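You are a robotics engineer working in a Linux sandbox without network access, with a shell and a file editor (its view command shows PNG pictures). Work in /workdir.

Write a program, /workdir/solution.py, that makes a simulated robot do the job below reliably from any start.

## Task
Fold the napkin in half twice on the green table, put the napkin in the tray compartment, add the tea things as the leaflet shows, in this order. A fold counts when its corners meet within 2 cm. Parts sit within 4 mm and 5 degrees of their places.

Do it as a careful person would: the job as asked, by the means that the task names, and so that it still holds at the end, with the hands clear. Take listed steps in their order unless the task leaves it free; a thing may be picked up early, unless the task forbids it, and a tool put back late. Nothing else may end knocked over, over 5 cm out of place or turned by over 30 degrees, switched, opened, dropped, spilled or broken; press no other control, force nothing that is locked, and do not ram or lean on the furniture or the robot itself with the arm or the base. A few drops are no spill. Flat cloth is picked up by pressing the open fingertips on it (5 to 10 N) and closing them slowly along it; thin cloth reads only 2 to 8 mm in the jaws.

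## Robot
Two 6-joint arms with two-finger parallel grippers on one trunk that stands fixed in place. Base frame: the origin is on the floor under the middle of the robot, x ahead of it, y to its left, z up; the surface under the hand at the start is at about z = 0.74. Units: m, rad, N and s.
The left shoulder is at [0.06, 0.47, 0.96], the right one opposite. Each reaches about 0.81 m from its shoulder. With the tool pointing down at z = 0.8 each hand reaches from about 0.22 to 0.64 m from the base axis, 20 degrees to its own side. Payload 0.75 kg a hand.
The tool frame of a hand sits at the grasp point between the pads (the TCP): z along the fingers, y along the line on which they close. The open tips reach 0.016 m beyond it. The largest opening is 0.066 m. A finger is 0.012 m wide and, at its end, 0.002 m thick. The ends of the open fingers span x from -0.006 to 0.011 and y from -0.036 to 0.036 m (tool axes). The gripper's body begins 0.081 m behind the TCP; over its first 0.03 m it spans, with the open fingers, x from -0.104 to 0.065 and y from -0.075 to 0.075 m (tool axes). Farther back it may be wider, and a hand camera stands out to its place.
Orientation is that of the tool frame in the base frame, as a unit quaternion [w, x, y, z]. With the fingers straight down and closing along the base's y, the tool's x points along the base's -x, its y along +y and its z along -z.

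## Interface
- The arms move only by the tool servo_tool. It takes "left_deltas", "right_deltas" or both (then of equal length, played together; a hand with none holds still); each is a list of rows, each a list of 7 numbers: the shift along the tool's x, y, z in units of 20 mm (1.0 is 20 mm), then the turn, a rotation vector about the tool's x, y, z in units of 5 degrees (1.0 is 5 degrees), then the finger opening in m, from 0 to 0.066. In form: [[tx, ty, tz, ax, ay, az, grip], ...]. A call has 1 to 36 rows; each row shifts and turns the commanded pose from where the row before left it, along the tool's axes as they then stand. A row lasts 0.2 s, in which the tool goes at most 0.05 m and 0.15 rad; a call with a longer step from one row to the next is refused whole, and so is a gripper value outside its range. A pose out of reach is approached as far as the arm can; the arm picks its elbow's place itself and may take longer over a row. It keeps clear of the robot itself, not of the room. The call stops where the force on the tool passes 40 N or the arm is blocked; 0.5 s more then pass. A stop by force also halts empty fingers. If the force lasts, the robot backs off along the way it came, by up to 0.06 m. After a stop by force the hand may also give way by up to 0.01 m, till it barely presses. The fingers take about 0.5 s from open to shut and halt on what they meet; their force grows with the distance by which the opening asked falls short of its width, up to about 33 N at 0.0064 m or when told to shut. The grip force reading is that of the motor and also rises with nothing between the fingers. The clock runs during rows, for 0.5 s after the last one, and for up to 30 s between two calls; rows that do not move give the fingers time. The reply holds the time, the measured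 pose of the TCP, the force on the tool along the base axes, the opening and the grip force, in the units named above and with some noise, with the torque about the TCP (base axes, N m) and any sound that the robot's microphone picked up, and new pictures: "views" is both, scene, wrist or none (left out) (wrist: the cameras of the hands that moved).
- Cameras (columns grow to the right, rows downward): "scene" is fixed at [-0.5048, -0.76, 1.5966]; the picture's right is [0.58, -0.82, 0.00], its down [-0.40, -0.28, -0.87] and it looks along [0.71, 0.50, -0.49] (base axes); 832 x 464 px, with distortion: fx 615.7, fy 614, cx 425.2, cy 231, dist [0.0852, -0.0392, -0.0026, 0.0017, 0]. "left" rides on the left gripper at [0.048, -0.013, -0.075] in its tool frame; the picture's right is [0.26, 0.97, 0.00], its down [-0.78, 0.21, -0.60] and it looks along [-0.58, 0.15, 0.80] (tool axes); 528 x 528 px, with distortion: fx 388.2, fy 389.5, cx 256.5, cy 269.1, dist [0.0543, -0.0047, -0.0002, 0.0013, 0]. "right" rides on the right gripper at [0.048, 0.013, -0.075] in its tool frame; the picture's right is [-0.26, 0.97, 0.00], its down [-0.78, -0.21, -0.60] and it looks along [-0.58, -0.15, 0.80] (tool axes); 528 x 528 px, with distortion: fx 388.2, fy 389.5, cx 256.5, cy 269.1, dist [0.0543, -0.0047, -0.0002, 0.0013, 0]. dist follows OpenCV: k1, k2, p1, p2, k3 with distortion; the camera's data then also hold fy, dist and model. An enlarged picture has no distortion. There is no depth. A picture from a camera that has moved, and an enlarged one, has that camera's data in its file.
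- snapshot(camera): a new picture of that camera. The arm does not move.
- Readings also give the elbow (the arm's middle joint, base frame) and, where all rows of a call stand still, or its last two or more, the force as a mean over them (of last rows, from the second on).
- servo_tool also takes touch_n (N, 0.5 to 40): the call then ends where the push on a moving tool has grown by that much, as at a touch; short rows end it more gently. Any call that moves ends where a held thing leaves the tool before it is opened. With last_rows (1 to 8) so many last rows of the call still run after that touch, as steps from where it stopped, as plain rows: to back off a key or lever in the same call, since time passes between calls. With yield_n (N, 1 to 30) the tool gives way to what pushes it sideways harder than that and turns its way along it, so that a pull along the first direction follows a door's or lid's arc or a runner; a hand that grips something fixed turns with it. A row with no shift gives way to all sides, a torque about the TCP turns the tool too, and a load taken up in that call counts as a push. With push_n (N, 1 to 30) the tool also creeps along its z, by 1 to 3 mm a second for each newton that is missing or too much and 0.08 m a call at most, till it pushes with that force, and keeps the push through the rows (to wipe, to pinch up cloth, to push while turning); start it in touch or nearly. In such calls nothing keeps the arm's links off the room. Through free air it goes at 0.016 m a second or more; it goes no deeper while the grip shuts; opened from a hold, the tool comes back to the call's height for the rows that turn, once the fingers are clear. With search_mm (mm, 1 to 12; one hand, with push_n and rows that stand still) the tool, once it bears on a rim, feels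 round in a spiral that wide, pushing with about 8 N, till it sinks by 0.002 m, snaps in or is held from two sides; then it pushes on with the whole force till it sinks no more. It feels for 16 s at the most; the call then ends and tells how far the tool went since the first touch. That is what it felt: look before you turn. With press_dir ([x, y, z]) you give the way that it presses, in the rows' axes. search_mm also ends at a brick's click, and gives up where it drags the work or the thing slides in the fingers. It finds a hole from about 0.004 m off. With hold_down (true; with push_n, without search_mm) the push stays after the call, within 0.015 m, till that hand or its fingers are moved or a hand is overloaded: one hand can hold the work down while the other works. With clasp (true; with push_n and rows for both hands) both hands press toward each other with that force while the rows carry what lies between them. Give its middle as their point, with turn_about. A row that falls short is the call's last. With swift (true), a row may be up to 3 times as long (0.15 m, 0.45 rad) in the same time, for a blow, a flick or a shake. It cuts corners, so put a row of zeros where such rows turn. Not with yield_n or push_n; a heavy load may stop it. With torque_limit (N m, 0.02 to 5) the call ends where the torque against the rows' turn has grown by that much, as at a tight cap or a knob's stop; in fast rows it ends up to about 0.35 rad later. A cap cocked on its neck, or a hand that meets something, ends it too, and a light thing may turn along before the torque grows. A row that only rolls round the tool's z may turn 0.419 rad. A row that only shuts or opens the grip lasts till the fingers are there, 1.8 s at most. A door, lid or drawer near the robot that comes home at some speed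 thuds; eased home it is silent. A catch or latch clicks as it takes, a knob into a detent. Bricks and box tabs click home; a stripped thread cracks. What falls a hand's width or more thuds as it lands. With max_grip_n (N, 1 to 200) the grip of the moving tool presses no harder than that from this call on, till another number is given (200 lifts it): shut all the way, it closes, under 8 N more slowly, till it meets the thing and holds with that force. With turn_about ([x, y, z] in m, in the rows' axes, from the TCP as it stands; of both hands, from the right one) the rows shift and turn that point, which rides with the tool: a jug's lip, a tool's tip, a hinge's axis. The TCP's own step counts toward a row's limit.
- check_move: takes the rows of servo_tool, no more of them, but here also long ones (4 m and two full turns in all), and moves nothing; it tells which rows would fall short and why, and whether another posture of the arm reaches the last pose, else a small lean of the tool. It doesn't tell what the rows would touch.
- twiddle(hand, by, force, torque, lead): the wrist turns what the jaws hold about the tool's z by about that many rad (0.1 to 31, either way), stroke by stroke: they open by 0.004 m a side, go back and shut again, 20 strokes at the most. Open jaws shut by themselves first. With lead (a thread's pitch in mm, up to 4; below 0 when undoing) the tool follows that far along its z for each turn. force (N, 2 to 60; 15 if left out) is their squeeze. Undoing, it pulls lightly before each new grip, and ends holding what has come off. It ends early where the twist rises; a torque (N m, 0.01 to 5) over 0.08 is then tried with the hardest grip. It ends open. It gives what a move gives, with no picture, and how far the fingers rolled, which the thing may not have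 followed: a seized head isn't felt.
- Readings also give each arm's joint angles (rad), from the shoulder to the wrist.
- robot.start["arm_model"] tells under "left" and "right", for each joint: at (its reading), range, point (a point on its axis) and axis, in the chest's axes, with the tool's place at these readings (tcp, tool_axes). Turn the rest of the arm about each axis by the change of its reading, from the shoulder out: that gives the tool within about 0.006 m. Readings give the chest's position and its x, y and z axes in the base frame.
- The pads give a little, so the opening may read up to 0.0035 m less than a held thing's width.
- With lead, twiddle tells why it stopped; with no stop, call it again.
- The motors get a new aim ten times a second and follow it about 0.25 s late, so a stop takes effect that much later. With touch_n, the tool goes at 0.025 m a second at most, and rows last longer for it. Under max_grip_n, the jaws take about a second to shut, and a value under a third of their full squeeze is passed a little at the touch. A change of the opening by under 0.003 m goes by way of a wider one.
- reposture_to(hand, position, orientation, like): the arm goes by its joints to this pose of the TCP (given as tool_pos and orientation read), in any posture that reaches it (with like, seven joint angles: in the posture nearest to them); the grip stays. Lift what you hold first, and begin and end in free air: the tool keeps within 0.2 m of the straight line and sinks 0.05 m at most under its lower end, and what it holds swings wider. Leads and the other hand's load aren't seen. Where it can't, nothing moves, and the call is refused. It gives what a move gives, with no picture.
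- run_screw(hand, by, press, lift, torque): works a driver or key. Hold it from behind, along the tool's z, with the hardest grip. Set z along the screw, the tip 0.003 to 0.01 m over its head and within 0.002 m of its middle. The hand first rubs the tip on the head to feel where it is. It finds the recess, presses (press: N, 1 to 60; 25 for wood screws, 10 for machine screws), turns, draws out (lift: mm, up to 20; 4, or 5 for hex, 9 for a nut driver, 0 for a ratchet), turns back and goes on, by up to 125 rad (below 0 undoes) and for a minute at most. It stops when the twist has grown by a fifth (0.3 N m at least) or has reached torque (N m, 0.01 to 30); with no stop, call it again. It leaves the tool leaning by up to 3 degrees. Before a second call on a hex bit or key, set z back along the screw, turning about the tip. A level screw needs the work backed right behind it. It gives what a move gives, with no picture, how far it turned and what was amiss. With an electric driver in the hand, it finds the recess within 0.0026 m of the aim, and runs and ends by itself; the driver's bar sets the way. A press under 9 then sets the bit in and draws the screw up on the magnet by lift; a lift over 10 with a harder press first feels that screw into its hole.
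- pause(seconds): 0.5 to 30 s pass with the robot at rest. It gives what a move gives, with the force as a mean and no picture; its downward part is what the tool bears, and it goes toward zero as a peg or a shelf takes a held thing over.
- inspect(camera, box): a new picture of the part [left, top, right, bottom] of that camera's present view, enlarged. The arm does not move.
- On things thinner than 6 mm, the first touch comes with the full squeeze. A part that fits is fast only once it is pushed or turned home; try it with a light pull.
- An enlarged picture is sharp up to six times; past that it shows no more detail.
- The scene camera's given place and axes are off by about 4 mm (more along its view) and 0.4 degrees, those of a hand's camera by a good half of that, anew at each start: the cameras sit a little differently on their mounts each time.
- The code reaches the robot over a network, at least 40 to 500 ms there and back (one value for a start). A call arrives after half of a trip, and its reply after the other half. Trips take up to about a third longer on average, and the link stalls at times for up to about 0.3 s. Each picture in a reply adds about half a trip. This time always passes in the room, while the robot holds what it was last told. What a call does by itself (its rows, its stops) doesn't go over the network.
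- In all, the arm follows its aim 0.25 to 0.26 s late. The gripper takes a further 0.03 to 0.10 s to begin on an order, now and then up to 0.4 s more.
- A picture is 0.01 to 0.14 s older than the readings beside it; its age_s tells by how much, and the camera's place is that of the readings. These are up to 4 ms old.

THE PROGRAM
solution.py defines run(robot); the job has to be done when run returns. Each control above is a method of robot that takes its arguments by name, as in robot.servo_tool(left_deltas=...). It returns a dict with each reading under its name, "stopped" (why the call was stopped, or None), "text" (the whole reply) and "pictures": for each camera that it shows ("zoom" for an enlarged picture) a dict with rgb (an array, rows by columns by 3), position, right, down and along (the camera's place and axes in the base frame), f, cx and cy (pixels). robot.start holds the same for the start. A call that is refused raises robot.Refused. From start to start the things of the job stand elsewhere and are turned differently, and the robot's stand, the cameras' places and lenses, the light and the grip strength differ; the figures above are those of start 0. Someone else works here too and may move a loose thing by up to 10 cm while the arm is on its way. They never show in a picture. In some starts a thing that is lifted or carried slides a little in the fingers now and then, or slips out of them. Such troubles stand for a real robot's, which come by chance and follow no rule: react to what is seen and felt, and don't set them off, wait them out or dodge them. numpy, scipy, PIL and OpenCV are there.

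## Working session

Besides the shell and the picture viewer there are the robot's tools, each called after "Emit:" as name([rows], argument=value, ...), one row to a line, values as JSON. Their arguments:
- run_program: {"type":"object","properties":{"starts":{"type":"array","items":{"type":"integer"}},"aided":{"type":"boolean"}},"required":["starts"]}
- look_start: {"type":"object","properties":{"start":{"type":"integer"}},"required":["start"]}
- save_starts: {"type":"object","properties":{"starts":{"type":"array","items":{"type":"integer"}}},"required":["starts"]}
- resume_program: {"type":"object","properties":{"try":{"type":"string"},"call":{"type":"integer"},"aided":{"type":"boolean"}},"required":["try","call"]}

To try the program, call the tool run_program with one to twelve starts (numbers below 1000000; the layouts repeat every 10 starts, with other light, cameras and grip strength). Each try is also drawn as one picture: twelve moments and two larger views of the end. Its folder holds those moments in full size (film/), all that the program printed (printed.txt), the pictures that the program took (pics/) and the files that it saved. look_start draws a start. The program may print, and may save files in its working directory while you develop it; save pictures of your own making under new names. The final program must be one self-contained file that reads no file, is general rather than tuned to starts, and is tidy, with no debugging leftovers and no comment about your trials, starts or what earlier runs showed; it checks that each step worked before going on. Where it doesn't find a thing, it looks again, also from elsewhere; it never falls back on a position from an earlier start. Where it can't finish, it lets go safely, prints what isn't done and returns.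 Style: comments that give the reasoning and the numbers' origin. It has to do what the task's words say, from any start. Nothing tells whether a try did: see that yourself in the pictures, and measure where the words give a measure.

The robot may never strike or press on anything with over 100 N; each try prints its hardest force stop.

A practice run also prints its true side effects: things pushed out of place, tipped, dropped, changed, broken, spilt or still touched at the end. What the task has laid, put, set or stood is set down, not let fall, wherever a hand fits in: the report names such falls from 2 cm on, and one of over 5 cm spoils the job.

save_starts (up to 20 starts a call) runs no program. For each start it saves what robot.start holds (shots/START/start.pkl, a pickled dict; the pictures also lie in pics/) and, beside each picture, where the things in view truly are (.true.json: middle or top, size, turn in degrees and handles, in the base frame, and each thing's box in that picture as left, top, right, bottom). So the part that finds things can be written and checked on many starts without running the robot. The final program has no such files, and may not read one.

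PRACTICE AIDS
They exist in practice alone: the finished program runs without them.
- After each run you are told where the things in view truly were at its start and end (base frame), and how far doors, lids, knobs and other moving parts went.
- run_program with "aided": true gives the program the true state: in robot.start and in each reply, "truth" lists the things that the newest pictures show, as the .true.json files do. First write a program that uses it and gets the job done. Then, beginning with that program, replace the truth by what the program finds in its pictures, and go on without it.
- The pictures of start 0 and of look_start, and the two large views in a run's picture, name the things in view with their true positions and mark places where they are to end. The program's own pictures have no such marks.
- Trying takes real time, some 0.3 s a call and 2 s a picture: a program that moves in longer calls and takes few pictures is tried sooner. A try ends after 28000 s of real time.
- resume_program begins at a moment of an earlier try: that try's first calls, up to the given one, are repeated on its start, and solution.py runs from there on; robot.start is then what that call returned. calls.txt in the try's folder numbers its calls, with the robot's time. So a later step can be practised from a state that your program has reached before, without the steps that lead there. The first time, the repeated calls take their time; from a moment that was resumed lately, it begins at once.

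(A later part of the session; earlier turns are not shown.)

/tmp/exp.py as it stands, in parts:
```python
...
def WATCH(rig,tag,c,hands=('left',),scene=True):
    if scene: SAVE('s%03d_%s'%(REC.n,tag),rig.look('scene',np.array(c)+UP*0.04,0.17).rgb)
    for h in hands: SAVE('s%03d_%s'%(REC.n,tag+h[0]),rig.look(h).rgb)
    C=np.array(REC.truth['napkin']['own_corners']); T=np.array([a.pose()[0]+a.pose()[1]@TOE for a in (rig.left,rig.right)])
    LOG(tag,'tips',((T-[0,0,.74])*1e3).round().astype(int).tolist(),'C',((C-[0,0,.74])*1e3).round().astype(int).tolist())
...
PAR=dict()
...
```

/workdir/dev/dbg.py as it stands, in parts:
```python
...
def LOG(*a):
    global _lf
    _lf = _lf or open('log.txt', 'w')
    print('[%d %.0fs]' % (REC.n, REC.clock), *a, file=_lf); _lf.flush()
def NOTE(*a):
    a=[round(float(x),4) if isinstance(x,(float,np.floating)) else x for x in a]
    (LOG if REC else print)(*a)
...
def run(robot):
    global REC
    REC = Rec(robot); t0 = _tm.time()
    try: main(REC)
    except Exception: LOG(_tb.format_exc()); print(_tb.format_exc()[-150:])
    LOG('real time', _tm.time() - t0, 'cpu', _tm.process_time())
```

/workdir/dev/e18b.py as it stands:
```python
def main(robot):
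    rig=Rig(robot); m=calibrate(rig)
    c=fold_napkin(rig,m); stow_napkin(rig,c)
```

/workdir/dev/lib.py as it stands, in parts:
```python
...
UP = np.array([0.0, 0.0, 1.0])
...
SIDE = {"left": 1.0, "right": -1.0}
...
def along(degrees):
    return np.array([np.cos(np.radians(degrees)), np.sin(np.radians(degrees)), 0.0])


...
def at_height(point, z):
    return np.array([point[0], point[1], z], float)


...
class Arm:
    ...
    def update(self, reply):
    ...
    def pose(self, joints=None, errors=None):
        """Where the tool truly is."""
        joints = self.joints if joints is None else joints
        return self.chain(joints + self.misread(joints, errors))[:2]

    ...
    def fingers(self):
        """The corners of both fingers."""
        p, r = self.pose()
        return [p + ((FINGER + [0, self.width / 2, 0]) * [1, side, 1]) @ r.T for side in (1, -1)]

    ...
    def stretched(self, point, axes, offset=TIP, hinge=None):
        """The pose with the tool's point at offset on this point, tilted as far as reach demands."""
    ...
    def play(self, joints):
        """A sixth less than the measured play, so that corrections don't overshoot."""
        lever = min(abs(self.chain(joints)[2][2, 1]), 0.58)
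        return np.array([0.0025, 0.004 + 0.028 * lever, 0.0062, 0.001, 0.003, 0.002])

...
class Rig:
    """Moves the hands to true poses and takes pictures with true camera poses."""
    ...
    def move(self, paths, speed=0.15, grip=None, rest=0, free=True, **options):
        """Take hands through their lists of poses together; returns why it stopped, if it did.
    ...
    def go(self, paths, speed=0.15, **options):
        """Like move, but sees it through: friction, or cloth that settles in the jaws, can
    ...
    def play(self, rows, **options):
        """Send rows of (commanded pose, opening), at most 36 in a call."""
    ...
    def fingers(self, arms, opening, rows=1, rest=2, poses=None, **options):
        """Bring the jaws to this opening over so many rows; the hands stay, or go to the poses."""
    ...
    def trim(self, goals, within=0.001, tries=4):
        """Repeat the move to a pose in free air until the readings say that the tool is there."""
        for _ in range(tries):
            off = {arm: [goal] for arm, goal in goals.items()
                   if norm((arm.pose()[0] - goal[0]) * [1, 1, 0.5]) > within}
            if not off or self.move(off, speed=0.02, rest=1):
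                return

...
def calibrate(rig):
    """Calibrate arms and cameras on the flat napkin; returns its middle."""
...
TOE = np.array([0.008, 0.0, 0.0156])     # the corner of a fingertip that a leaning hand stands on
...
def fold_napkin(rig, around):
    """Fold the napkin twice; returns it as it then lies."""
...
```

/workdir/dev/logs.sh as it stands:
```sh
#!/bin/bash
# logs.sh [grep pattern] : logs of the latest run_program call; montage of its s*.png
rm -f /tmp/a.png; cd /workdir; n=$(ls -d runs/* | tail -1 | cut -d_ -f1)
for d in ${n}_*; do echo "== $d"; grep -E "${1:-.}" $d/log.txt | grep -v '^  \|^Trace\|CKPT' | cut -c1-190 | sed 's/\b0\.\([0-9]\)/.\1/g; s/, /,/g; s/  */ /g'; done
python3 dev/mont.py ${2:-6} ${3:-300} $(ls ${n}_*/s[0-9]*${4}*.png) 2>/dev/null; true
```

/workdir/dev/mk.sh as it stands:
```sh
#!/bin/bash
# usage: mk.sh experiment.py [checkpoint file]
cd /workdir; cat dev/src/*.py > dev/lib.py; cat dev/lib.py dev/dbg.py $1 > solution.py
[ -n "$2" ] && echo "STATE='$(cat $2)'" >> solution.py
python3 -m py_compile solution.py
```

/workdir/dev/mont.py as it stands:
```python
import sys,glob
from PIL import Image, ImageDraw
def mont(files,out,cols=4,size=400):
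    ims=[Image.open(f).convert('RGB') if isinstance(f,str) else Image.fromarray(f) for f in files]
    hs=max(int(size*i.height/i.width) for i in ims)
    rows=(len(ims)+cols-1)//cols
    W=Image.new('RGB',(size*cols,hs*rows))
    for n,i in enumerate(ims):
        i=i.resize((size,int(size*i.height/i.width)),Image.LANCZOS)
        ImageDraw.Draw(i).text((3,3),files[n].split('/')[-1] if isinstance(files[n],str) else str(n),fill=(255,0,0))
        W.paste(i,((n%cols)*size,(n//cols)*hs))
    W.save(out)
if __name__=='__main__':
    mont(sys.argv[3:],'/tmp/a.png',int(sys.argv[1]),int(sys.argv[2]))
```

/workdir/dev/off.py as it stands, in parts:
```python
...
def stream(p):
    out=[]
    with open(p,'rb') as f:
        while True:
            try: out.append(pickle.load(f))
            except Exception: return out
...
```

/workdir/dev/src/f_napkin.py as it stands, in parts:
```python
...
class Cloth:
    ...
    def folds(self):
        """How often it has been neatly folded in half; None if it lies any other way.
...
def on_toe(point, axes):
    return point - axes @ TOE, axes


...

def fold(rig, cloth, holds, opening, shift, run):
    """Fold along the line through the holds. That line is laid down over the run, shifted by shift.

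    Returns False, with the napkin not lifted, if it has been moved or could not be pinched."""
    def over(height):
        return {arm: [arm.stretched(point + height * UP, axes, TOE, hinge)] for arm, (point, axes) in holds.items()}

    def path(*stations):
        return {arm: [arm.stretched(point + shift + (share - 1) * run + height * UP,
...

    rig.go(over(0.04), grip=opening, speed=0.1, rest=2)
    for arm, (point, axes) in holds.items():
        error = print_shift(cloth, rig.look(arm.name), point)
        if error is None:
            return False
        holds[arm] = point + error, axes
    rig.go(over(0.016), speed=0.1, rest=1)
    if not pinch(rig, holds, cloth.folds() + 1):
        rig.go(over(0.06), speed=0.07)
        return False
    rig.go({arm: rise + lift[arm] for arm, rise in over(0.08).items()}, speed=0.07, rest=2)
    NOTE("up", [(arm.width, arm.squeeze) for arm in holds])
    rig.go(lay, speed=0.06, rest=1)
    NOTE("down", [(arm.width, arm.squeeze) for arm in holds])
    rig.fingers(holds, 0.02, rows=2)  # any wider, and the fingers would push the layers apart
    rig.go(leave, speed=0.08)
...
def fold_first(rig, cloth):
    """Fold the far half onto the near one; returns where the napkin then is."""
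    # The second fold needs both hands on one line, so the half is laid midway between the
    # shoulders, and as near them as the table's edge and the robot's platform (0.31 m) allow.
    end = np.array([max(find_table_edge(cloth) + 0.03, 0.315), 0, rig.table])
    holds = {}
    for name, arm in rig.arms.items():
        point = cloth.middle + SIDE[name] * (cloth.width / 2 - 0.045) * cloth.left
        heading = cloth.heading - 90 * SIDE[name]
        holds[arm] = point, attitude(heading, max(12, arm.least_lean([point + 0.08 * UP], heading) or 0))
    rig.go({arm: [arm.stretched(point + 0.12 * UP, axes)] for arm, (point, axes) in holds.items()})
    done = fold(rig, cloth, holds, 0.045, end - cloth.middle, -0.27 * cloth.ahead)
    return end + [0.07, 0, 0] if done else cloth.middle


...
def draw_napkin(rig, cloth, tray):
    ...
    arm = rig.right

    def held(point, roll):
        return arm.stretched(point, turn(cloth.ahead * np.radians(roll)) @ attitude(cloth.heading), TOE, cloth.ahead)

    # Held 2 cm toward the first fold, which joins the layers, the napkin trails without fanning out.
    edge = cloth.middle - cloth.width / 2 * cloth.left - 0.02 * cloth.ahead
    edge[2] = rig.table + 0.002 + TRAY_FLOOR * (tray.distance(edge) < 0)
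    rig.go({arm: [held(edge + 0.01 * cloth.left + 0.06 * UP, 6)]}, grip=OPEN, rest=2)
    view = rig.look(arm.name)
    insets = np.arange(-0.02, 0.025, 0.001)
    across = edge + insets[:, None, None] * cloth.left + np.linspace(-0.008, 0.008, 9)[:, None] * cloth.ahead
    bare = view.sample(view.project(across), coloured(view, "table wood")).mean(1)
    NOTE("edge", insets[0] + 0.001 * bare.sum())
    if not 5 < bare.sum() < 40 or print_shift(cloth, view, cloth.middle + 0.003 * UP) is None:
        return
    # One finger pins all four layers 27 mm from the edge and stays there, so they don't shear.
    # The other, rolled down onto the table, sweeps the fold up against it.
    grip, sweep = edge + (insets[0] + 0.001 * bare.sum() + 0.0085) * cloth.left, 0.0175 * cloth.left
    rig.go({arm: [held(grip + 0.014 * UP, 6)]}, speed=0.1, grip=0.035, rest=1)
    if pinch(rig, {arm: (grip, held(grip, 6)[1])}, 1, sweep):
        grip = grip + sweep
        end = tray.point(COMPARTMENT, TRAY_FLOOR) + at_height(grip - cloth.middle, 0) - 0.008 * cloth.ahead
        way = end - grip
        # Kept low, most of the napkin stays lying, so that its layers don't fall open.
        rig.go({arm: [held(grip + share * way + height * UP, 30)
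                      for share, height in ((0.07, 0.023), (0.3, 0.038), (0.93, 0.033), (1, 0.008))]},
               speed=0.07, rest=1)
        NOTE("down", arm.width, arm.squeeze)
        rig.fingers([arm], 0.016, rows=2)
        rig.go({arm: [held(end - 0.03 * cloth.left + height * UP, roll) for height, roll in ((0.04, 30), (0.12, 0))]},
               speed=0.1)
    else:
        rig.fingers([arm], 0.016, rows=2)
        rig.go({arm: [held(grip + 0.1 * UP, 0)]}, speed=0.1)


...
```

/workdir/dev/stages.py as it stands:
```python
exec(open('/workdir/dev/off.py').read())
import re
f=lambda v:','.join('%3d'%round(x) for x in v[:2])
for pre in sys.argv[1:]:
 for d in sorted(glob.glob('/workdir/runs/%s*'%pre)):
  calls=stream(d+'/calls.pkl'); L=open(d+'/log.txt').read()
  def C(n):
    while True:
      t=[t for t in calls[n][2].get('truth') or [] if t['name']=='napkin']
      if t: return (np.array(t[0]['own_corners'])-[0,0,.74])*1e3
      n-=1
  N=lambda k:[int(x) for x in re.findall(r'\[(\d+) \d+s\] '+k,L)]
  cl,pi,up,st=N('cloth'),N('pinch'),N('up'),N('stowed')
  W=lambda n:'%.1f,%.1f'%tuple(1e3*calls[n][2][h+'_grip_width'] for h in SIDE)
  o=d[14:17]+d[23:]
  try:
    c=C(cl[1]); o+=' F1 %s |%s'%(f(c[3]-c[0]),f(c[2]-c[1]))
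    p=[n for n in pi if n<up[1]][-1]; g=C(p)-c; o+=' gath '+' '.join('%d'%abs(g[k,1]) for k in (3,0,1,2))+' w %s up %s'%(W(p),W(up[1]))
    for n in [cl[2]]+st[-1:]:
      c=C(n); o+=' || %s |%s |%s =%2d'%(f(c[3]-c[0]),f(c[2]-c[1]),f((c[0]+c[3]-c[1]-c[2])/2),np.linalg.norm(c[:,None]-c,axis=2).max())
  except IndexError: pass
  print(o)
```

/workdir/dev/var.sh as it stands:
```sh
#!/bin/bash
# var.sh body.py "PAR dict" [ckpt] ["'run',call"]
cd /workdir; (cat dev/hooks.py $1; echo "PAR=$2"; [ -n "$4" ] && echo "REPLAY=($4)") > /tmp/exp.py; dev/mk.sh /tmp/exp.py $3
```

```bash
cd /workdir; grep -h -E "\] (up|down)" runs/035*/log.txt | cut -d' ' -f3- | tr -d ' ' | sed 's/0\.00//g' | tr '\n' ' '; cat > dev/e22b.py <<'EOF'
class Done(Exception): pass
_p=pinch
def pinch(rig,holds,layers,*a):
    r=_p(rig,holds,layers,*a); c=np.mean([p for p,_ in holds.values()],0)
    if layers<2: return r
    S=lambda t:LOG('S',t,[(a.width,a.squeeze) for a in holds])
    S('0')
    for step in PAR['steps']:
        if step=='wait': rig.fingers(holds,0,1,2)
        elif step=='max': rig.fingers(holds,0,1,2,max_grip_n=20)
        elif step=='lift': rig.fingers(holds,0,1,2,max_grip_n=200)
        else: rig.play({a:[(a.command,g) for g in (step,0,0)] for a in holds})
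        S(step)
    for h in (0.02,0.05,0.08):
        rig.go({arm:[arm.stretched(p+h*UP,ax,TOE,np.array([1.,0,0]))] for arm,(p,ax) in holds.items()},speed=0.07); WATCH(rig,'h',c,('right',),False); S(h)
    raise Done()
def main(robot):
    rig=Rig(robot); m=calibrate(rig)
    try: c=fold_napkin(rig,m)
    except Done: pass
EOF
dev/var.sh dev/e22b.py "dict(steps=[])" "" "'035_start27',57"
```

```text
up[(15,33.0),(19,9.6)] down[(15,32.9),(19,9.6)] up[(22,3.9),(22,12.4)] down[(22,3.9),(22,12.1)] down2214.8 up[(19,5.4),(15,33.2)] down[(19,5.6),(15,32.7)] up[(22,3.7),(22,8.0)] down[(22,3.6),(22,8.1)] down1919.0 up[(17,5.7),(17,33.0)] down[(17,6.0),(17,32.8)] up[(23,6.5),(23,4.7)] down[(23,6.0),(23,4.0)] down2312.3 up[(18,3.1),(18,5.0)] down[(18,2.8),(18,4.2)] up[(22,3.0),(24,4.1)] down[(22,3.5),(24,4.4)] down1813.1 up[(17,5.9),(17,8.3)] down[(17,6.0),(17,8.1)] up[(2,26.9),(28,3.7)] down[(17,26.8),(28,4.0)] down210.9 up[(2,5.4),(16,33.0)] down[(2,5.1),(16,33.2)] up[(23,8.0),(23,11.0)] down[(23,7.7),(23,10.6)] down232.8 
```

Emit:
resume_program(try="035_start27", call=57, aided=true)

```text
start 27: the program ran to its end; ended at 138 s after 6 calls; force stops 0; side effects: tea napkin is still touched; picture: runs/039_start27/film.png
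truly, at the start (base frame, m): napkin middle [0.474, 0.04, 0.74], its own corners [[0.306, 0.191, 0.74], [0.323, -0.128, 0.74], [0.642, -0.112, 0.74], [0.625, 0.208, 0.74]], 100% lying open; green table top [0.614, 0.0, 0.74], turned -90.0 degrees; tray compartment top [0.418, -0.315, 0.746], turned -90.0 degrees; pink tea beaker middle [0.653, 0.32, 0.785], turned -66.0 degrees; steel tea strainer middle [0.476, 0.462, 0.773], turned -65.0 degrees; panda lid middle [0.352, 0.458, 0.759], turned -77.0 degrees; green tea caddy middle [0.695, 0.218, 0.771], turned -115.0 degrees; yellow sugar pot middle [0.521, 0.311, 0.766], turned -124.0 degrees; yellow sugar lid middle [0.407, 0.279, 0.755], turned -113.0 degrees; bamboo tea tray middle [0.466, -0.315, 0.752], turned -90.0 degrees
truly, at the end (base frame, m): napkin middle [0.368, 0.005, 0.778], its own corners [[0.428, 0.105, 0.74], [0.44, -0.082, 0.74], [0.445, -0.078, 0.74], [0.442, 0.089, 0.74]], 24% lying open; green table top [0.614, 0.0, 0.74], turned -90.0 degrees; tray compartment top [0.418, -0.315, 0.746], turned -90.0 degrees; pink tea beaker middle [0.653, 0.32, 0.785], turned -66.0 degrees; steel tea strainer middle [0.476, 0.462, 0.773], turned -65.0 degrees; panda lid middle [0.352, 0.458, 0.759], turned -77.0 degrees; green tea caddy middle [0.695, 0.218, 0.771], turned -115.0 degrees; yellow sugar pot middle [0.521, 0.311, 0.766], turned -124.0 degrees; yellow sugar lid middle [0.407, 0.279, 0.755], turned -113.0 degrees; bamboo tea tray middle [0.466, -0.315, 0.752], turned -90.0 degrees
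```

```bash
cd /workdir; dev/logs.sh "tips| S |Error" 3 528 "_[ph]"; dev/var.sh dev/e22b.py "dict(steps=['wait','max','lift',0.007])" "" "'035_start27',57"
```

```text
== runs/039_start27
[57 122s] S 0 [(.0024,3.6),(.0024,4.3)]
[59 133s] h tips [[322,3,17],[415,11,20]] C [[435,134,0],[451,-114,0],[451,-111,1],[438,126,1]]
[59 133s] S .02 [(.0022,3.4),(.0024,4.6)]
[61 135s] h tips [[321,4,49],[411,5,47]] C [[431,122,0],[438,-109,0],[438,-106,1],[439,108,1]]
[61 135s] S .05 [(.0022,3.4),(.0024,4.6)]
[63 137s] h tips [[321,5,80],[413,8,78]] C [[428,107,0],[439,-85,0],[444,-81,1],[441,92,0]]
[63 137s] S .08 [(.0022,3.2),(.0024,4.0)]
```

Emit:
resume_program(try="035_start27", call=57, aided=true)

```text
start 27: the program ran to its end; ended at 147 s after 10 calls; force stops 0; side effects: tea napkin is still touched; picture: runs/040_start27/film.png
truly, at the start (base frame, m): napkin middle [0.474, 0.04, 0.74], its own corners [[0.306, 0.191, 0.74], [0.323, -0.128, 0.74], [0.642, -0.112, 0.74], [0.625, 0.208, 0.74]], 100% lying open; green table top [0.614, 0.0, 0.74], turned -90.0 degrees; tray compartment top [0.418, -0.315, 0.746], turned -90.0 degrees; pink tea beaker middle [0.653, 0.32, 0.785], turned -66.0 degrees; steel tea strainer middle [0.476, 0.462, 0.773], turned -65.0 degrees; panda lid middle [0.352, 0.458, 0.759], turned -77.0 degrees; green tea caddy middle [0.695, 0.218, 0.771], turned -115.0 degrees; yellow sugar pot middle [0.521, 0.311, 0.766], turned -124.0 degrees; yellow sugar lid middle [0.407, 0.279, 0.755], turned -113.0 degrees; bamboo tea tray middle [0.466, -0.315, 0.752], turned -90.0 degrees
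truly, at the end (base frame, m): napkin middle [0.37, 0.005, 0.779], its own corners [[0.43, 0.097, 0.74], [0.446, -0.063, 0.74], [0.454, -0.06, 0.741], [0.443, 0.081, 0.74]], 23% lying open; green table top [0.614, 0.0, 0.74], turned -90.0 degrees; tray compartment top [0.418, -0.315, 0.746], turned -90.0 degrees; pink tea beaker middle [0.653, 0.32, 0.785], turned -66.0 degrees; steel tea strainer middle [0.476, 0.462, 0.773], turned -65.0 degrees; panda lid middle [0.352, 0.458, 0.759], turned -77.0 degrees; green tea caddy middle [0.695, 0.218, 0.771], turned -115.0 degrees; yellow sugar pot middle [0.521, 0.311, 0.766], turned -124.0 degrees; yellow sugar lid middle [0.407, 0.279, 0.755], turned -113.0 degrees; bamboo tea tray middle [0.466, -0.315, 0.752], turned -90.0 degrees
```

```bash
cd /workdir; dev/logs.sh "tips| S |Error" 3 528 "_[ph]"; python3 dev/mont.py 3 450 runs/039*/s*_hr.png runs/040*/s*_hr.png
```

```text
== runs/040_start27
[57 122s] S 0 [(.0024,3.6),(.0024,4.3)]
[58 134s] S wait [(.0022,3.2),(.0024,4.4)]
[59 136s] S max [(.0022,3.1),(.0024,4.2)]
[60 137s] S lift [(.0022,3.3),(.0024,4.2)]
[61 140s] S .007 [(.0018,20.1),(.002,18.4)]
[63 142s] h tips [[322,5,18],[414,10,20]] C [[437,134,0],[449,-114,0],[447,-115,1],[442,123,1]]
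[63 142s] S .02 [(.0018,20.4),(.002,18.6)]
[65 144s] h tips [[322,3,49],[412,5,46]] C [[431,120,0],[445,-101,0],[442,-104,1],[440,107,1]]
[65 144s] S .05 [(.0018,19.6),(.002,18.5)]
[67 146s] h tips [[321,2,80],[414,10,80]] C [[430,100,0],[446,-65,0],[454,-63,1],[442,84,0]]
[67 146s] S .08 [(.0018,20.0),(.002,19.2)]
```

View /tmp/a.png

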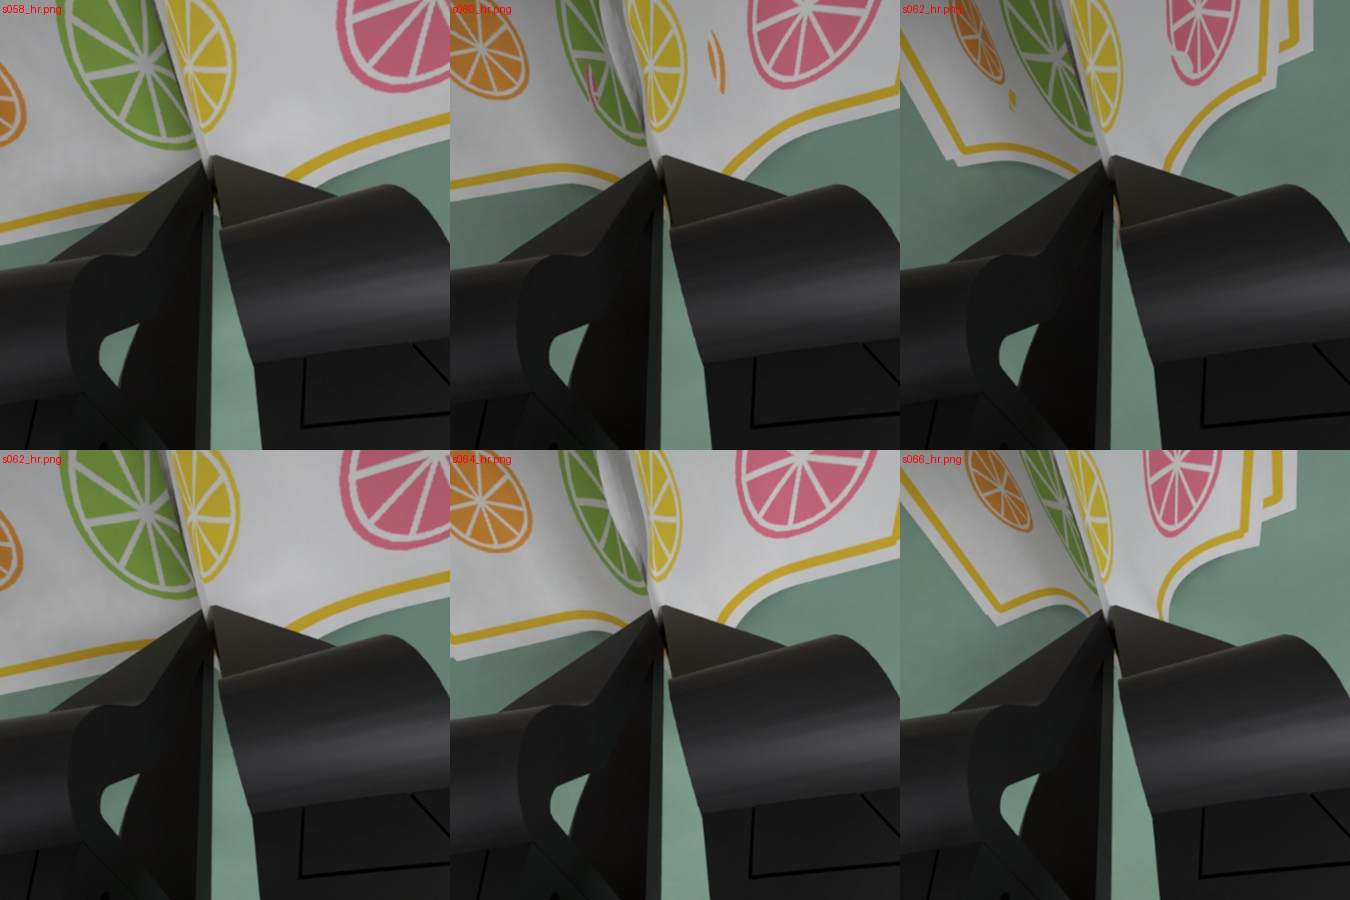

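```bash
cd /workdir; cat > dev/e23b.py <<'EOF'
class Done(Exception): pass
_pr=Rig.press; _p=pinch; H={}
def press(rig,arms,force,rest=1):
    def e(): return [round(float(((a.pose()[0]+a.pose()[1]@TOE-H[a][0])@(along(3) if H['l']==1 else along(93))))*1e3,1) for a in (rig.left,rig.right)]
    if len(arms)<2: raise Done()
    b=e(); r=_pr(rig,arms,force,rest); print(b,e() if force else '|',end=' '); return r
Rig.press=press
def pinch(rig,holds,layers,*a):
    H.update(holds); H['l']=layers; return _p(rig,holds,layers,*a)
def main(robot):
    rig=Rig(robot); m=calibrate(rig)
    try: c=fold_napkin(rig,m)
    except (Done,Trouble): pass
    print()
if __name__=='__main__':
    import os; os.makedirs('/tmp/rp',exist_ok=True); os.chdir('/tmp/rp')
    class R: start=None; Refused=Exception
    REPLAY=(_sys.argv[1],int(open('/workdir/runs/%s/calls.txt'%_sys.argv[1]).read().strip().split('\n')[-1].split()[0])); print(_sys.argv[1][-2:],end=' '); run(R)
EOF
cat dev/src/*.py dev/dbg.py dev/e23b.py > /tmp/rp.py; for d in runs/028* runs/035*; do python3 /tmp/rp.py $(basename $d); done
```

```text
10 [1.6, 0.8] [2.1, 0.1] [1.6, -0.1] | [0.1, -1.7] [0.0, -2.0] [-0.8, -2.0] | 
11 [-1.6, 0.2] [-0.5, -0.4] [-0.8, -1.1] | [-1.0, 1.7] [-2.3, 1.9] [-3.5, 1.0] | 
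12 ^^^^^^^^^^^^^^^^^^^^^^^^^^^^^^^^^^^^^^^^^^^^^^^^^^^^^^^^^^^^^^^^^^^^^^^^^^^^^^^^^^^^^^^^^^^^^^^^^^^^^^^^^^^^^^^^
AssertionError: replay differs at 30

13 ^^^^^^^^^^^^^^^^^^^^^^^^^^^^^^^^^^^^^^^^^^^^^^^^^^^^^^^^^^^^^^^^^^^^^^^^^^^^^^^^^^^^^^^^^^^^^^^^^^^^^^^^^^^^^^^^
AssertionError: replay differs at 31

16 [1.4, 1.1] [1.9, 1.1] [2.5, 2.1] | [-2.6, 0.2] [-2.2, 1.4] [-1.1, 1.1] | 
18 [0.7, 0.6] [0.2, 1.5] [-0.5, 1.3] | [0.3, 0.4] [-0.3, -0.2] [-1.8, -2.0] | 
20 [1.6, -0.4] [1.7, 0.3] [2.0, 0.8] | [0.2, -0.9] [-0.4, -0.8] [-1.1, -1.0] | 
24 [0.8, 0.2] [0.8, 1.0] [-0.4, 2.2] | [0.0, 0.5] [-0.5, 0.5] [-1.3, 0.5] | 
25 [1.5, 0.6] [1.7, 0.9] [0.6, 0.4] | [0.8, -1.2] [0.1, -0.6] [-1.2, -0.5] | 
27 [-0.2, 1.1] [-1.0, 1.4] [-1.0, 0.3] | [-0.5, 1.0] [-2.3, 1.4] [-2.7, 1.2] | 
28 [1.3, 0.8] [0.4, 1.4] [-1.0, 0.0] | [-0.6, -0.8] [-1.7, -0.7] [-3.0, -1.3] | 
29 [-0.1, 0.5] [-0.0, 1.0] [-0.2, 0.6] | [1.1, 1.8] [-0.1, 1.8] [-0.9, 0.3] | 
```

```bash
cd /workdir; cat > /tmp/q.py <<'EOF'
exec(open('/workdir/dev/off.py').read()); import re
for d in sorted(glob.glob('runs/035*')):
  calls=stream(d+'/calls.pkl'); n=[int(x) for x in re.findall(r'\[(\d+) \d+s\] pinch',open(d+'/log.txt').read())][-1]
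  print(d[-2:],[(k,calls[k][2]['right_force']) for k in range(n-3-2*d.endswith('29'),n+2)])
EOF
python3 /tmp/q.py
```

```text
20 [(74, [-0.7, 0.7, 3.1]), (75, [-1.7, -2.2, 5.7]), (76, [-1.7, -3.5, 13.6]), (77, [-3.5, -7.1, 12.8]), (78, [-6.0, -9.0, 3.7])]
24 [(74, [0.6, -0.4, 5.1]), (75, [-8.8, -9.8, 5.7]), (76, [-7.4, -9.2, 14.0]), (77, [-7.7, -11.8, 13.6]), (78, [-2.2, -4.5, 5.6])]
25 [(74, [-6.8, -8.4, 4.0]), (75, [-2.2, -2.2, 4.9]), (76, [-4.8, -5.7, 11.6]), (77, [-3.6, -8.1, 11.2]), (78, [-3.7, -6.1, 1.6])]
27 [(73, [-4.0, -4.2, 4.7]), (74, [-7.4, -8.0, 7.2]), (75, [-7.7, -8.8, 13.3]), (76, [-6.7, -12.0, 12.8]), (77, [-4.8, -8.9, 5.8])]
28 [(73, [2.9, 2.3, 3.6]), (74, [-5.7, -6.7, 4.7]), (75, [-1.5, -2.8, 12.6]), (76, [-7.0, -8.6, 11.9]), (77, [-9.0, -10.4, 3.4])]
29 [(74, [1.1, -0.9, 4.9]), (75, [2.2, 1.0, 12.1]), (76, [7.4, 7.4, 15.9]), (77, [6.3, 10.2, 0.6]), (78, [8.1, 10.0, -0.1]), (79, [-8.1, -10.2, 3.6]), (80, [-4.9, -4.9, -1.4])]
```

```bash
cd /workdir; python3 - <<'EOF'
p='/workdir/dev/src/f_napkin.py'; s=open(p).read()
a=s.index('def pinch('); b=s.index('def fold(rig')
s=s[:a]+'''def pinch(rig, holds, force, sweep=None):
    """From just above, pinch the cloth at each hand's (point, axes); returns whether all hold.

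    The hands shift by sweep, if given, while their jaws close."""
    def shifted(shift):
        return {arm: on_toe(point + shift, axes) for arm, (point, axes) in holds.items()}

    rig.trim(shifted(0.008 * UP), 0.001, 3)
    rig.move({arm: [pose] for arm, pose in shifted(0).items()}, speed=0.03, free=False)
    NOTE("lag", [round((arm.pose()[0] - pose[0])[2], 4) for arm, pose in shifted(0).items()])
    opening = max(arm.grip for arm in holds)
    for _ in range(5):
        rig.press(holds, force)
        rows = max(1, round(max(arm.width for arm in holds) / (0.011 if sweep is None else 0.009)))
        # The robot may take the sliding cloth for a thing that is lost, or friction for a blow.
        if not rig.fingers(holds, 0.0065, rows, 0, None if sweep is None else shifted(sweep)):
            break
        force *= 0.8
    # Jaws that shut while they rub on the table stall at a few newtons, and the cloth slides.
    rig.press(holds, 0)
    rig.fingers(holds, 0, rest=1)
    NOTE("pinch", [(arm.width, arm.squeeze) for arm in holds])
    if min(arm.width for arm in holds) > 0.0008:  # a doubled layer reads 1.5 mm or more
        return True
    rig.press(holds, force)
    rig.fingers(holds, opening, rows=4)  # pressing, which spreads the cloth again
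    rig.press(holds, 0)
    return False


'''+s[b:]
s=s.replace("pinch(rig, holds, cloth.folds() + 1)","pinch(rig, holds, 8)")
s=s.replace("""        heading = cloth.heading - 90 * SIDE[name]
""","""        heading = cloth.heading - 90 * SIDE[name]
        point += 0.001 * along(heading + 90)  # the crease forms about so far off the jaws' middle
""")
s=s.replace("held(grip, 6)[1])}, 1, sweep)","held(grip, 4)[1])}, 7, sweep)").replace("0.014 * UP, 6)","0.014 * UP, 4)").replace("0.06 * UP, 6)","0.06 * UP, 4)").replace("0.0175 * cloth.left","0.016 * cloth.left")
s=s.replace("""        rig.fingers([arm], 0.016, rows=2)
        rig.go({arm: [held(grip + 0.1""","""        rig.go({arm: [held(grip + 0.1""")
s=s.replace("at_height(grip - cloth.middle, 0) - 0.008 * cloth.ahead","at_height(grip - cloth.middle, 0) - 0.006 * (cloth.ahead + cloth.left)")
open(p,'w').write(s)
EOF
dev/var.sh dev/e18b.py "dict()"
```

```text
(no output)
```

Emit:
run_program(starts=[10,20,21,22,23,26,27,29], aided=true)

```text
start 10: the program ran to its end; ended at 150 s after 88 calls; force stops 0; side effects: none; picture: runs/041_start10/film.png
truly, at the start (base frame, m): napkin middle [0.474, 0.04, 0.74], its own corners [[0.306, 0.191, 0.74], [0.323, -0.128, 0.74], [0.642, -0.112, 0.74], [0.625, 0.208, 0.74]], 100% lying open; green table top [0.614, 0.0, 0.74], turned -90.0 degrees; tray compartment top [0.418, -0.315, 0.746], turned -90.0 degrees; pink tea beaker middle [0.648, 0.395, 0.785], turned -105.0 degrees; steel tea strainer middle [0.472, 0.388, 0.773], turned -102.0 degrees; panda lid middle [0.336, 0.433, 0.759], turned -76.0 degrees; green tea caddy middle [0.578, 0.281, 0.771], turned -62.0 degrees; yellow sugar pot middle [0.427, 0.282, 0.766], turned -114.0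 degrees; yellow sugar lid middle [0.343, 0.269, 0.755], turned -60.0 degrees; bamboo tea tray middle [0.466, -0.315, 0.752], turned -90.0 degrees
truly, at the end (base frame, m): napkin middle [0.403, -0.325, 0.752], its own corners [[0.475, -0.254, 0.746], [0.453, -0.232, 0.746], [0.464, -0.251, 0.746], [0.484, -0.271, 0.746]], 21% lying open; green table top [0.614, 0.0, 0.74], turned -90.0 degrees; tray compartment top [0.418, -0.315, 0.746], turned -90.0 degrees; pink tea beaker middle [0.648, 0.395, 0.785], turned -105.0 degrees; steel tea strainer middle [0.472, 0.388, 0.773], turned -102.0 degrees; panda lid middle [0.336, 0.433, 0.759], turned -76.0 degrees; green tea caddy middle [0.578, 0.281, 0.771], turned -62.0 degrees; yellow sugar pot middle [0.427, 0.282, 0.766], turned -114.0 degrees; yellow sugar lid middle [0.343, 0.269, 0.755], turned -60.0 degrees; bamboo tea tray middle [0.466, -0.315, 0.752], turned -90.0 degrees

start 20: the program ran to its end; ended at 153 s after 85 calls; force stops 0; side effects: none; picture: runs/041_start20/film.png
truly, at the start (base frame, m): napkin middle [0.474, 0.04, 0.74], its own corners [[0.306, 0.191, 0.74], [0.323, -0.128, 0.74], [0.642, -0.112, 0.74], [0.625, 0.208, 0.74]], 100% lying open; green table top [0.614, 0.0, 0.74], turned -90.0 degrees; tray compartment top [0.418, -0.315, 0.746], turned -90.0 degrees; pink tea beaker middle [0.648, 0.395, 0.785], turned -105.0 degrees; steel tea strainer middle [0.472, 0.388, 0.773], turned -102.0 degrees; panda lid middle [0.336, 0.433, 0.759], turned -76.0 degrees; green tea caddy middle [0.578, 0.281, 0.771], turned -62.0 degrees; yellow sugar pot middle [0.427, 0.282, 0.766], turned -114.0 degrees; yellow sugar lid middle [0.343, 0.269, 0.755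], turned -60.0 degrees; bamboo tea tray middle [0.466, -0.315, 0.752], turned -90.0 degrees; pink sticker tin middle [0.384, 1.035, 0.748], turned -6.0 degrees
truly, at the end (base frame, m): napkin middle [0.405, -0.321, 0.75], its own corners [[0.482, -0.252, 0.747], [0.463, -0.233, 0.747], [0.469, -0.236, 0.746], [0.48, -0.256, 0.748]], 21% lying open; green table top [0.614, 0.0, 0.74], turned -90.0 degrees; tray compartment top [0.418, -0.315, 0.746], turned -90.0 degrees; pink tea beaker middle [0.648, 0.395, 0.785], turned -105.0 degrees; steel tea strainer middle [0.472, 0.388, 0.773], turned -102.0 degrees; panda lid middle [0.336, 0.433, 0.759], turned -76.0 degrees; green tea caddy middle [0.578, 0.281, 0.771], turned -62.0 degrees; yellow sugar pot middle [0.427, 0.282, 0.766], turned -114.0 degrees; yellow sugar lid middle [0.343, 0.269, 0.755], turned -60.0 degrees; bamboo tea tray middle [0.466, -0.315, 0.752], turned -90.0 degrees

start 21: the program ran to its end; ended at 179 s after 86 calls; force stops 0; side effects: none; picture: runs/041_start21/film.png
truly, at the start (base frame, m): napkin middle [0.474, 0.04, 0.74], its own corners [[0.306, 0.191, 0.74], [0.323, -0.128, 0.74], [0.642, -0.112, 0.74], [0.625, 0.208, 0.74]], 100% lying open; green table top [0.614, 0.0, 0.74], turned -90.0 degrees; tray compartment top [0.418, -0.315, 0.746], turned -90.0 degrees; pink tea beaker middle [0.69, 0.318, 0.785], turned -56.0 degrees; steel tea strainer middle [0.537, 0.449, 0.773], turned -92.0 degrees; panda lid middle [0.315, 0.407, 0.759], turned -72.0 degrees; green tea caddy middle [0.692, 0.175, 0.771], turned -94.0 degrees; yellow sugar pot middle [0.556, 0.322, 0.766], turned -77.0 degrees; yellow sugar lid middle [0.475, 0.317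, 0.755], turned -106.0 degrees; bamboo tea tray middle [0.466, -0.315, 0.752], turned -90.0 degrees
truly, at the end (base frame, m): napkin middle [0.399, -0.327, 0.749], its own corners [[0.47, -0.248, 0.747], [0.446, -0.233, 0.746], [0.468, -0.25, 0.746], [0.469, -0.254, 0.747]], 21% lying open; green table top [0.614, 0.0, 0.74], turned -90.0 degrees; tray compartment top [0.418, -0.315, 0.746], turned -90.0 degrees; pink tea beaker middle [0.69, 0.318, 0.785], turned -56.0 degrees; steel tea strainer middle [0.537, 0.449, 0.773], turned -92.0 degrees; panda lid middle [0.315, 0.407, 0.759], turned -72.0 degrees; green tea caddy middle [0.692, 0.175, 0.771], turned -94.0 degrees; yellow sugar pot middle [0.556, 0.322, 0.766], turned -77.0 degrees; yellow sugar lid middle [0.475, 0.317, 0.755], turned -106.0 degrees; bamboo tea tray middle [0.466, -0.315, 0.752], turned -90.0 degrees

start 22: the program ran to its end; ended at 166 s after 85 calls; force stops 0; side effects: none; picture: runs/041_start22/film.png
truly, at the start (base frame, m): napkin middle [0.474, 0.04, 0.74], its own corners [[0.306, 0.191, 0.74], [0.323, -0.128, 0.74], [0.642, -0.111, 0.74], [0.625, 0.208, 0.74]], 100% lying open; green table top [0.614, 0.0, 0.74], turned -90.0 degrees; tray compartment top [0.418, -0.315, 0.746], turned -90.0 degrees; pink tea beaker middle [0.648, 0.398, 0.785], turned -102.0 degrees; steel tea strainer middle [0.431, 0.388, 0.773], turned -56.0 degrees; panda lid middle [0.322, 0.419, 0.759], turned -69.0 degrees; green tea caddy middle [0.679, 0.177, 0.771], turned -85.0 degrees; yellow sugar pot middle [0.558, 0.32, 0.766], turned -127.0 degrees; yellow sugar lid middle [0.328, 0.297, 0.755], turned -123.0 degrees; pink sticker tin middle [0.384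, 1.035, 0.748], turned -6.0 degrees; bamboo tea tray middle [0.466, -0.315, 0.752], turned -90.0 degrees
truly, at the end (base frame, m): napkin middle [0.403, -0.325, 0.75], its own corners [[0.469, -0.247, 0.747], [0.456, -0.234, 0.746], [0.464, -0.242, 0.746], [0.467, -0.249, 0.748]], 21% lying open; tray compartment top [0.418, -0.315, 0.746], turned -90.0 degrees; pink tea beaker middle [0.648, 0.398, 0.785], turned -102.0 degrees; steel tea strainer middle [0.431, 0.388, 0.773], turned -56.0 degrees; panda lid middle [0.322, 0.419, 0.759], turned -69.0 degrees; green tea caddy middle [0.679, 0.177, 0.771], turned -85.0 degrees; yellow sugar pot middle [0.558, 0.32, 0.766], turned -127.0 degrees; yellow sugar lid middle [0.328, 0.297, 0.755], turned -123.0 degrees; bamboo tea tray middle [0.466, -0.315, 0.752], turned -90.0 degrees

start 23: the program ran to its end; ended at 161 s after 87 calls; force stops 0; side effects: none; picture: runs/041_start23/film.png
truly, at the start (base frame, m): napkin middle [0.474, 0.04, 0.74], its own corners [[0.306, 0.191, 0.74], [0.323, -0.128, 0.74], [0.642, -0.112, 0.74], [0.625, 0.208, 0.74]], 100% lying open; green table top [0.614, 0.0, 0.74], turned -90.0 degrees; tray compartment top [0.418, -0.315, 0.746], turned -90.0 degrees; pink tea beaker middle [0.556, 0.407, 0.785], turned -96.0 degrees; steel tea strainer middle [0.455, 0.405, 0.773], turned -81.0 degrees; panda lid middle [0.361, 0.439, 0.759], turned -78.0 degrees; green tea caddy middle [0.702, 0.286, 0.771], turned -100.0 degrees; yellow sugar pot middle [0.455, 0.327, 0.766], turned -74.0 degrees; yellow sugar lid middle [0.329, 0.306, 0.755], turned -61.0 degrees; bamboo tea tray middle [0.466, -0.315, 0.752], turned -90.0 degrees
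truly, at the end (base frame, m): napkin middle [0.408, -0.323, 0.75], its own corners [[0.471, -0.238, 0.747], [0.454, -0.231, 0.747], [0.47, -0.24, 0.746], [0.475, -0.246, 0.748]], 21% lying open; green table top [0.614, 0.0, 0.74], turned -90.0 degrees; tray compartment top [0.418, -0.315, 0.746], turned -90.0 degrees; pink tea beaker middle [0.556, 0.407, 0.785], turned -96.0 degrees; steel tea strainer middle [0.455, 0.405, 0.773], turned -81.0 degrees; panda lid middle [0.361, 0.439, 0.759], turned -78.0 degrees; green tea caddy middle [0.702, 0.286, 0.771], turned -100.0 degrees; yellow sugar pot middle [0.455, 0.327, 0.766], turned -74.0 degrees; yellow sugar lid middle [0.329, 0.306, 0.755], turned -61.0 degrees; bamboo tea tray middle [0.466, -0.315, 0.752], turned -90.0 degrees

start 26: the program ran to its end; ended at 180 s after 83 calls; force stops 0; side effects: none; picture: runs/041_start26/film.png
truly, at the start (base frame, m): napkin middle [0.474, 0.04, 0.74], its own corners [[0.306, 0.191, 0.74], [0.323, -0.128, 0.74], [0.642, -0.111, 0.74], [0.625, 0.208, 0.74]], 100% lying open; tray compartment top [0.418, -0.315, 0.746], turned -90.0 degrees; pink tea beaker middle [0.613, 0.383, 0.785], turned -85.0 degrees; steel tea strainer middle [0.499, 0.395, 0.773], turned -53.0 degrees; panda lid middle [0.314, 0.4, 0.759], turned -66.0 degrees; green tea caddy middle [0.637, 0.272, 0.771], turned -109.0 degrees; yellow sugar pot middle [0.549, 0.306, 0.766], turned -92.0 degrees; yellow sugar lid middle [0.319, 0.262, 0.755], turned -98.0 degrees; bamboo tea tray middle [0.466, -0.315, 0.752], turned -90.0 degrees; pink sticker tin middle [0.384, 1.035, 0.748], turned -6.0 degrees; tea tray leaflet middle [0.773, -0.272, 0.873], turned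 -85.0 degrees
truly, at the end (base frame, m): napkin middle [0.409, -0.324, 0.749], its own corners [[0.485, -0.247, 0.747], [0.467, -0.242, 0.747], [0.476, -0.242, 0.746], [0.487, -0.251, 0.747]], 22% lying open; green table top [0.614, 0.0, 0.74], turned -90.0 degrees; tray compartment top [0.418, -0.315, 0.746], turned -90.0 degrees; pink tea beaker middle [0.613, 0.383, 0.785], turned -85.0 degrees; steel tea strainer middle [0.499, 0.395, 0.773], turned -53.0 degrees; panda lid middle [0.314, 0.4, 0.759], turned -66.0 degrees; green tea caddy middle [0.637, 0.272, 0.771], turned -109.0 degrees; yellow sugar pot middle [0.549, 0.306, 0.766], turned -92.0 degrees; yellow sugar lid middle [0.319, 0.262, 0.755], turned -98.0 degrees; bamboo tea tray middle [0.466, -0.315, 0.752], turned -90.0 degrees

start 27: the program ran to its end; ended at 183 s after 86 calls; force stops 0; side effects: none; picture: runs/041_start27/film.png
truly, at the start (base frame, m): napkin middle [0.474, 0.04, 0.74], its own corners [[0.306, 0.191, 0.74], [0.323, -0.128, 0.74], [0.642, -0.112, 0.74], [0.625, 0.208, 0.74]], 100% lying open; green table top [0.614, 0.0, 0.74], turned -90.0 degrees; tray compartment top [0.418, -0.315, 0.746], turned -90.0 degrees; pink tea beaker middle [0.653, 0.32, 0.785], turned -66.0 degrees; steel tea strainer middle [0.476, 0.462, 0.773], turned -65.0 degrees; panda lid middle [0.352, 0.458, 0.759], turned -77.0 degrees; green tea caddy middle [0.695, 0.218, 0.771], turned -115.0 degrees; yellow sugar pot middle [0.521, 0.311, 0.766], turned -124.0 degrees; yellow sugar lid middle [0.407, 0.279, 0.755], turned -113.0 degrees; bamboo tea tray middle [0.466, -0.315, 0.752], turned -90.0 degrees
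truly, at the end (base frame, m): napkin middle [0.406, -0.326, 0.75], its own corners [[0.468, -0.244, 0.747], [0.474, -0.248, 0.747], [0.474, -0.247, 0.746], [0.471, -0.253, 0.749]], 19% lying open; green table top [0.614, 0.0, 0.74], turned -90.0 degrees; tray compartment top [0.418, -0.315, 0.746], turned -90.0 degrees; pink tea beaker middle [0.653, 0.32, 0.785], turned -66.0 degrees; steel tea strainer middle [0.476, 0.462, 0.773], turned -65.0 degrees; panda lid middle [0.352, 0.458, 0.759], turned -77.0 degrees; green tea caddy middle [0.695, 0.218, 0.771], turned -115.0 degrees; yellow sugar pot middle [0.521, 0.311, 0.766], turned -124.0 degrees; bamboo tea tray middle [0.466, -0.315, 0.752], turned -90.0 degrees

start 29: the program ran to its end; ended at 155 s after 88 calls; force stops 0; side effects: none; picture: runs/041_start29/film.png
truly, at the start (base frame, m): napkin middle [0.474, 0.04, 0.74], its own corners [[0.306, 0.191, 0.74], [0.323, -0.128, 0.74], [0.642, -0.111, 0.74], [0.625, 0.208, 0.74]], 100% lying open; green table top [0.614, 0.0, 0.74], turned -90.0 degrees; tray compartment top [0.418, -0.315, 0.746], turned -90.0 degrees; pink tea beaker middle [0.563, 0.424, 0.785], turned -96.0 degrees; steel tea strainer middle [0.457, 0.449, 0.773], turned -102.0 degrees; panda lid middle [0.45, 0.297, 0.759], turned -70.0 degrees; green tea caddy middle [0.674, 0.174, 0.771], turned -107.0 degrees; yellow sugar pot middle [0.568, 0.339, 0.766], turned -99.0 degrees; yellow sugar lid middle [0.317, 0.316, 0.755], turned -110.0 degrees; bamboo tea tray middle [0.466, -0.315, 0.752], turned -90.0 degrees
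truly, at the end (base frame, m): napkin middle [0.406, -0.319, 0.751], its own corners [[0.472, -0.24, 0.747], [0.465, -0.234, 0.747], [0.467, -0.239, 0.746], [0.468, -0.242, 0.748]], 20% lying open; green table top [0.614, 0.0, 0.74], turned -90.0 degrees; tray compartment top [0.418, -0.315, 0.746], turned -90.0 degrees; pink tea beaker middle [0.563, 0.424, 0.785], turned -96.0 degrees; steel tea strainer middle [0.457, 0.449, 0.773], turned -102.0 degrees; panda lid middle [0.45, 0.297, 0.759], turned -70.0 degrees; green tea caddy middle [0.674, 0.174, 0.771], turned -107.0 degrees; yellow sugar pot middle [0.568, 0.339, 0.766], turned -99.0 degrees; yellow sugar lid middle [0.317, 0.316, 0.755], turned -110.0 degrees; bamboo tea tray middle [0.466, -0.315, 0.752], turned -90.0 degrees
```

```bash
cd /workdir; dev/logs.sh "Trouble|Error|STOP" 8 220 cloth | grep -v ==; python3 dev/stages.py 041; for d in runs/041*; do grep -h -E "lag|pinch" $d/log.txt | cut -d' ' -f4- | tr -d ' ' | sed 's/0\.00//g; s/np.float64//g' | tr '\n' ' '; echo; done
```

```text
04110 F1  -2,  0 | -3,  0 gath 44 37 34 35 w 2.0,1.6 up 2.0,1.6 ||  10,-17 | 25,-28 |  6, -6 =37 ||   9,-17 | 11,-19 | 21,-21 =49
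04120 F1  -4,  4 |  5,  4 gath 39 36 37 36 w 1.9,1.9 up 1.9,1.9 ||  -4,  0 | 11,-11 |  6, -8 =19 ||  -2, -4 |  6, -3 | 15,-20 =28
04121 F1  -5,  3 |  5,  3 gath 35 36 34 36 w 2.0,1.8 up 2.0,1.8 ||  -4,  0 | 20,-18 |  7, -6 =26 ||  -1, -6 | 22,-17 | 12,-10 =31
04122 F1  -3,  3 |  6,  4 gath 36 37 40 39 w 2.1,1.8 up 1.8,1.8 ||  -5,  2 | 10,-11 |  2, -4 =14 ||  -2, -2 |  8, -8 |  8,-10 =18
04123 F1  -1,  1 |  1,  0 gath 38 36 38 40 w 2.0,1.7 up 2.0,1.7 ||   0, -4 | 16,-12 |  9, -4 =20 ||   4, -8 | 16, -9 | 11, -6 =25
04126 F1  -1,  1 |  7,  1 gath 36 35 36 35 w 2.0,2.0 up 2.0,2.0 ||  -1,  0 | 11, -5 |  8,  0 =14 ||   2, -4 |  9,  0 | 14, -7 =21
04127 F1  -3, -1 | -1, -1 gath 40 35 41 41 w 2.4,2.0 up 2.4,2.0 ||   4,-10 |  3, -3 | -6,  4 =14 ||   3, -9 |  0,  1 | -4, -1 = 9
04129 F1  -4,  0 | -2,  0 gath 34 33 37 37 w 2.0,2.0 up 2.0,2.0 ||  -5,  0 |  5, -7 | -1, -2 = 8 ||  -4, -2 |  2, -5 |  4, -4 = 9
[(15),(53)] [(16,25.6),(16,26.1)] [(04),(19)] [(16,25.8),(2,24.8)] [(05)] [(2,24.7)] 
[(16),(09)] [(15,32.8),(15,30.8)] [(27),(2)] [(19,29.1),(19,30.7)] [(05)] [(22,29.4)] 
[(16),(13)] [(16,26.3),(16,29.0)] [(66),(28)] [(18,33.0),(2,29.2)] [(19)] [(2,33.5)] 
[(45),(13)] [(16,31.2),(16,27.6)] [(13),(09)] [(18,31.7),(21,28.6)] [(08)] [(21,31.0)] 
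[(33),(11)] [(17,32.7),(17,31.6)] [(12),(54)] [(17,33.1),(2,32.7)] [(22)] [(2,32.7)] 
[(01),(08)] [(17,33.3),(14,29.5)] [(51),(16)] [(2,29.6),(2,29.2)] [(14)] [(2,31.6)] 
[(21),(47)] [(16,20.1),(16,21.9)] [(13),(39)] [(2,22.1),(24,22.0)] [(15)] [(22,22.2)] 
[(17),(18)] [(16,33.5),(16,33.0)] [(55),(32)] [(2,32.3),(2,27.5)] [(01)] [(2,33.2)] 
```

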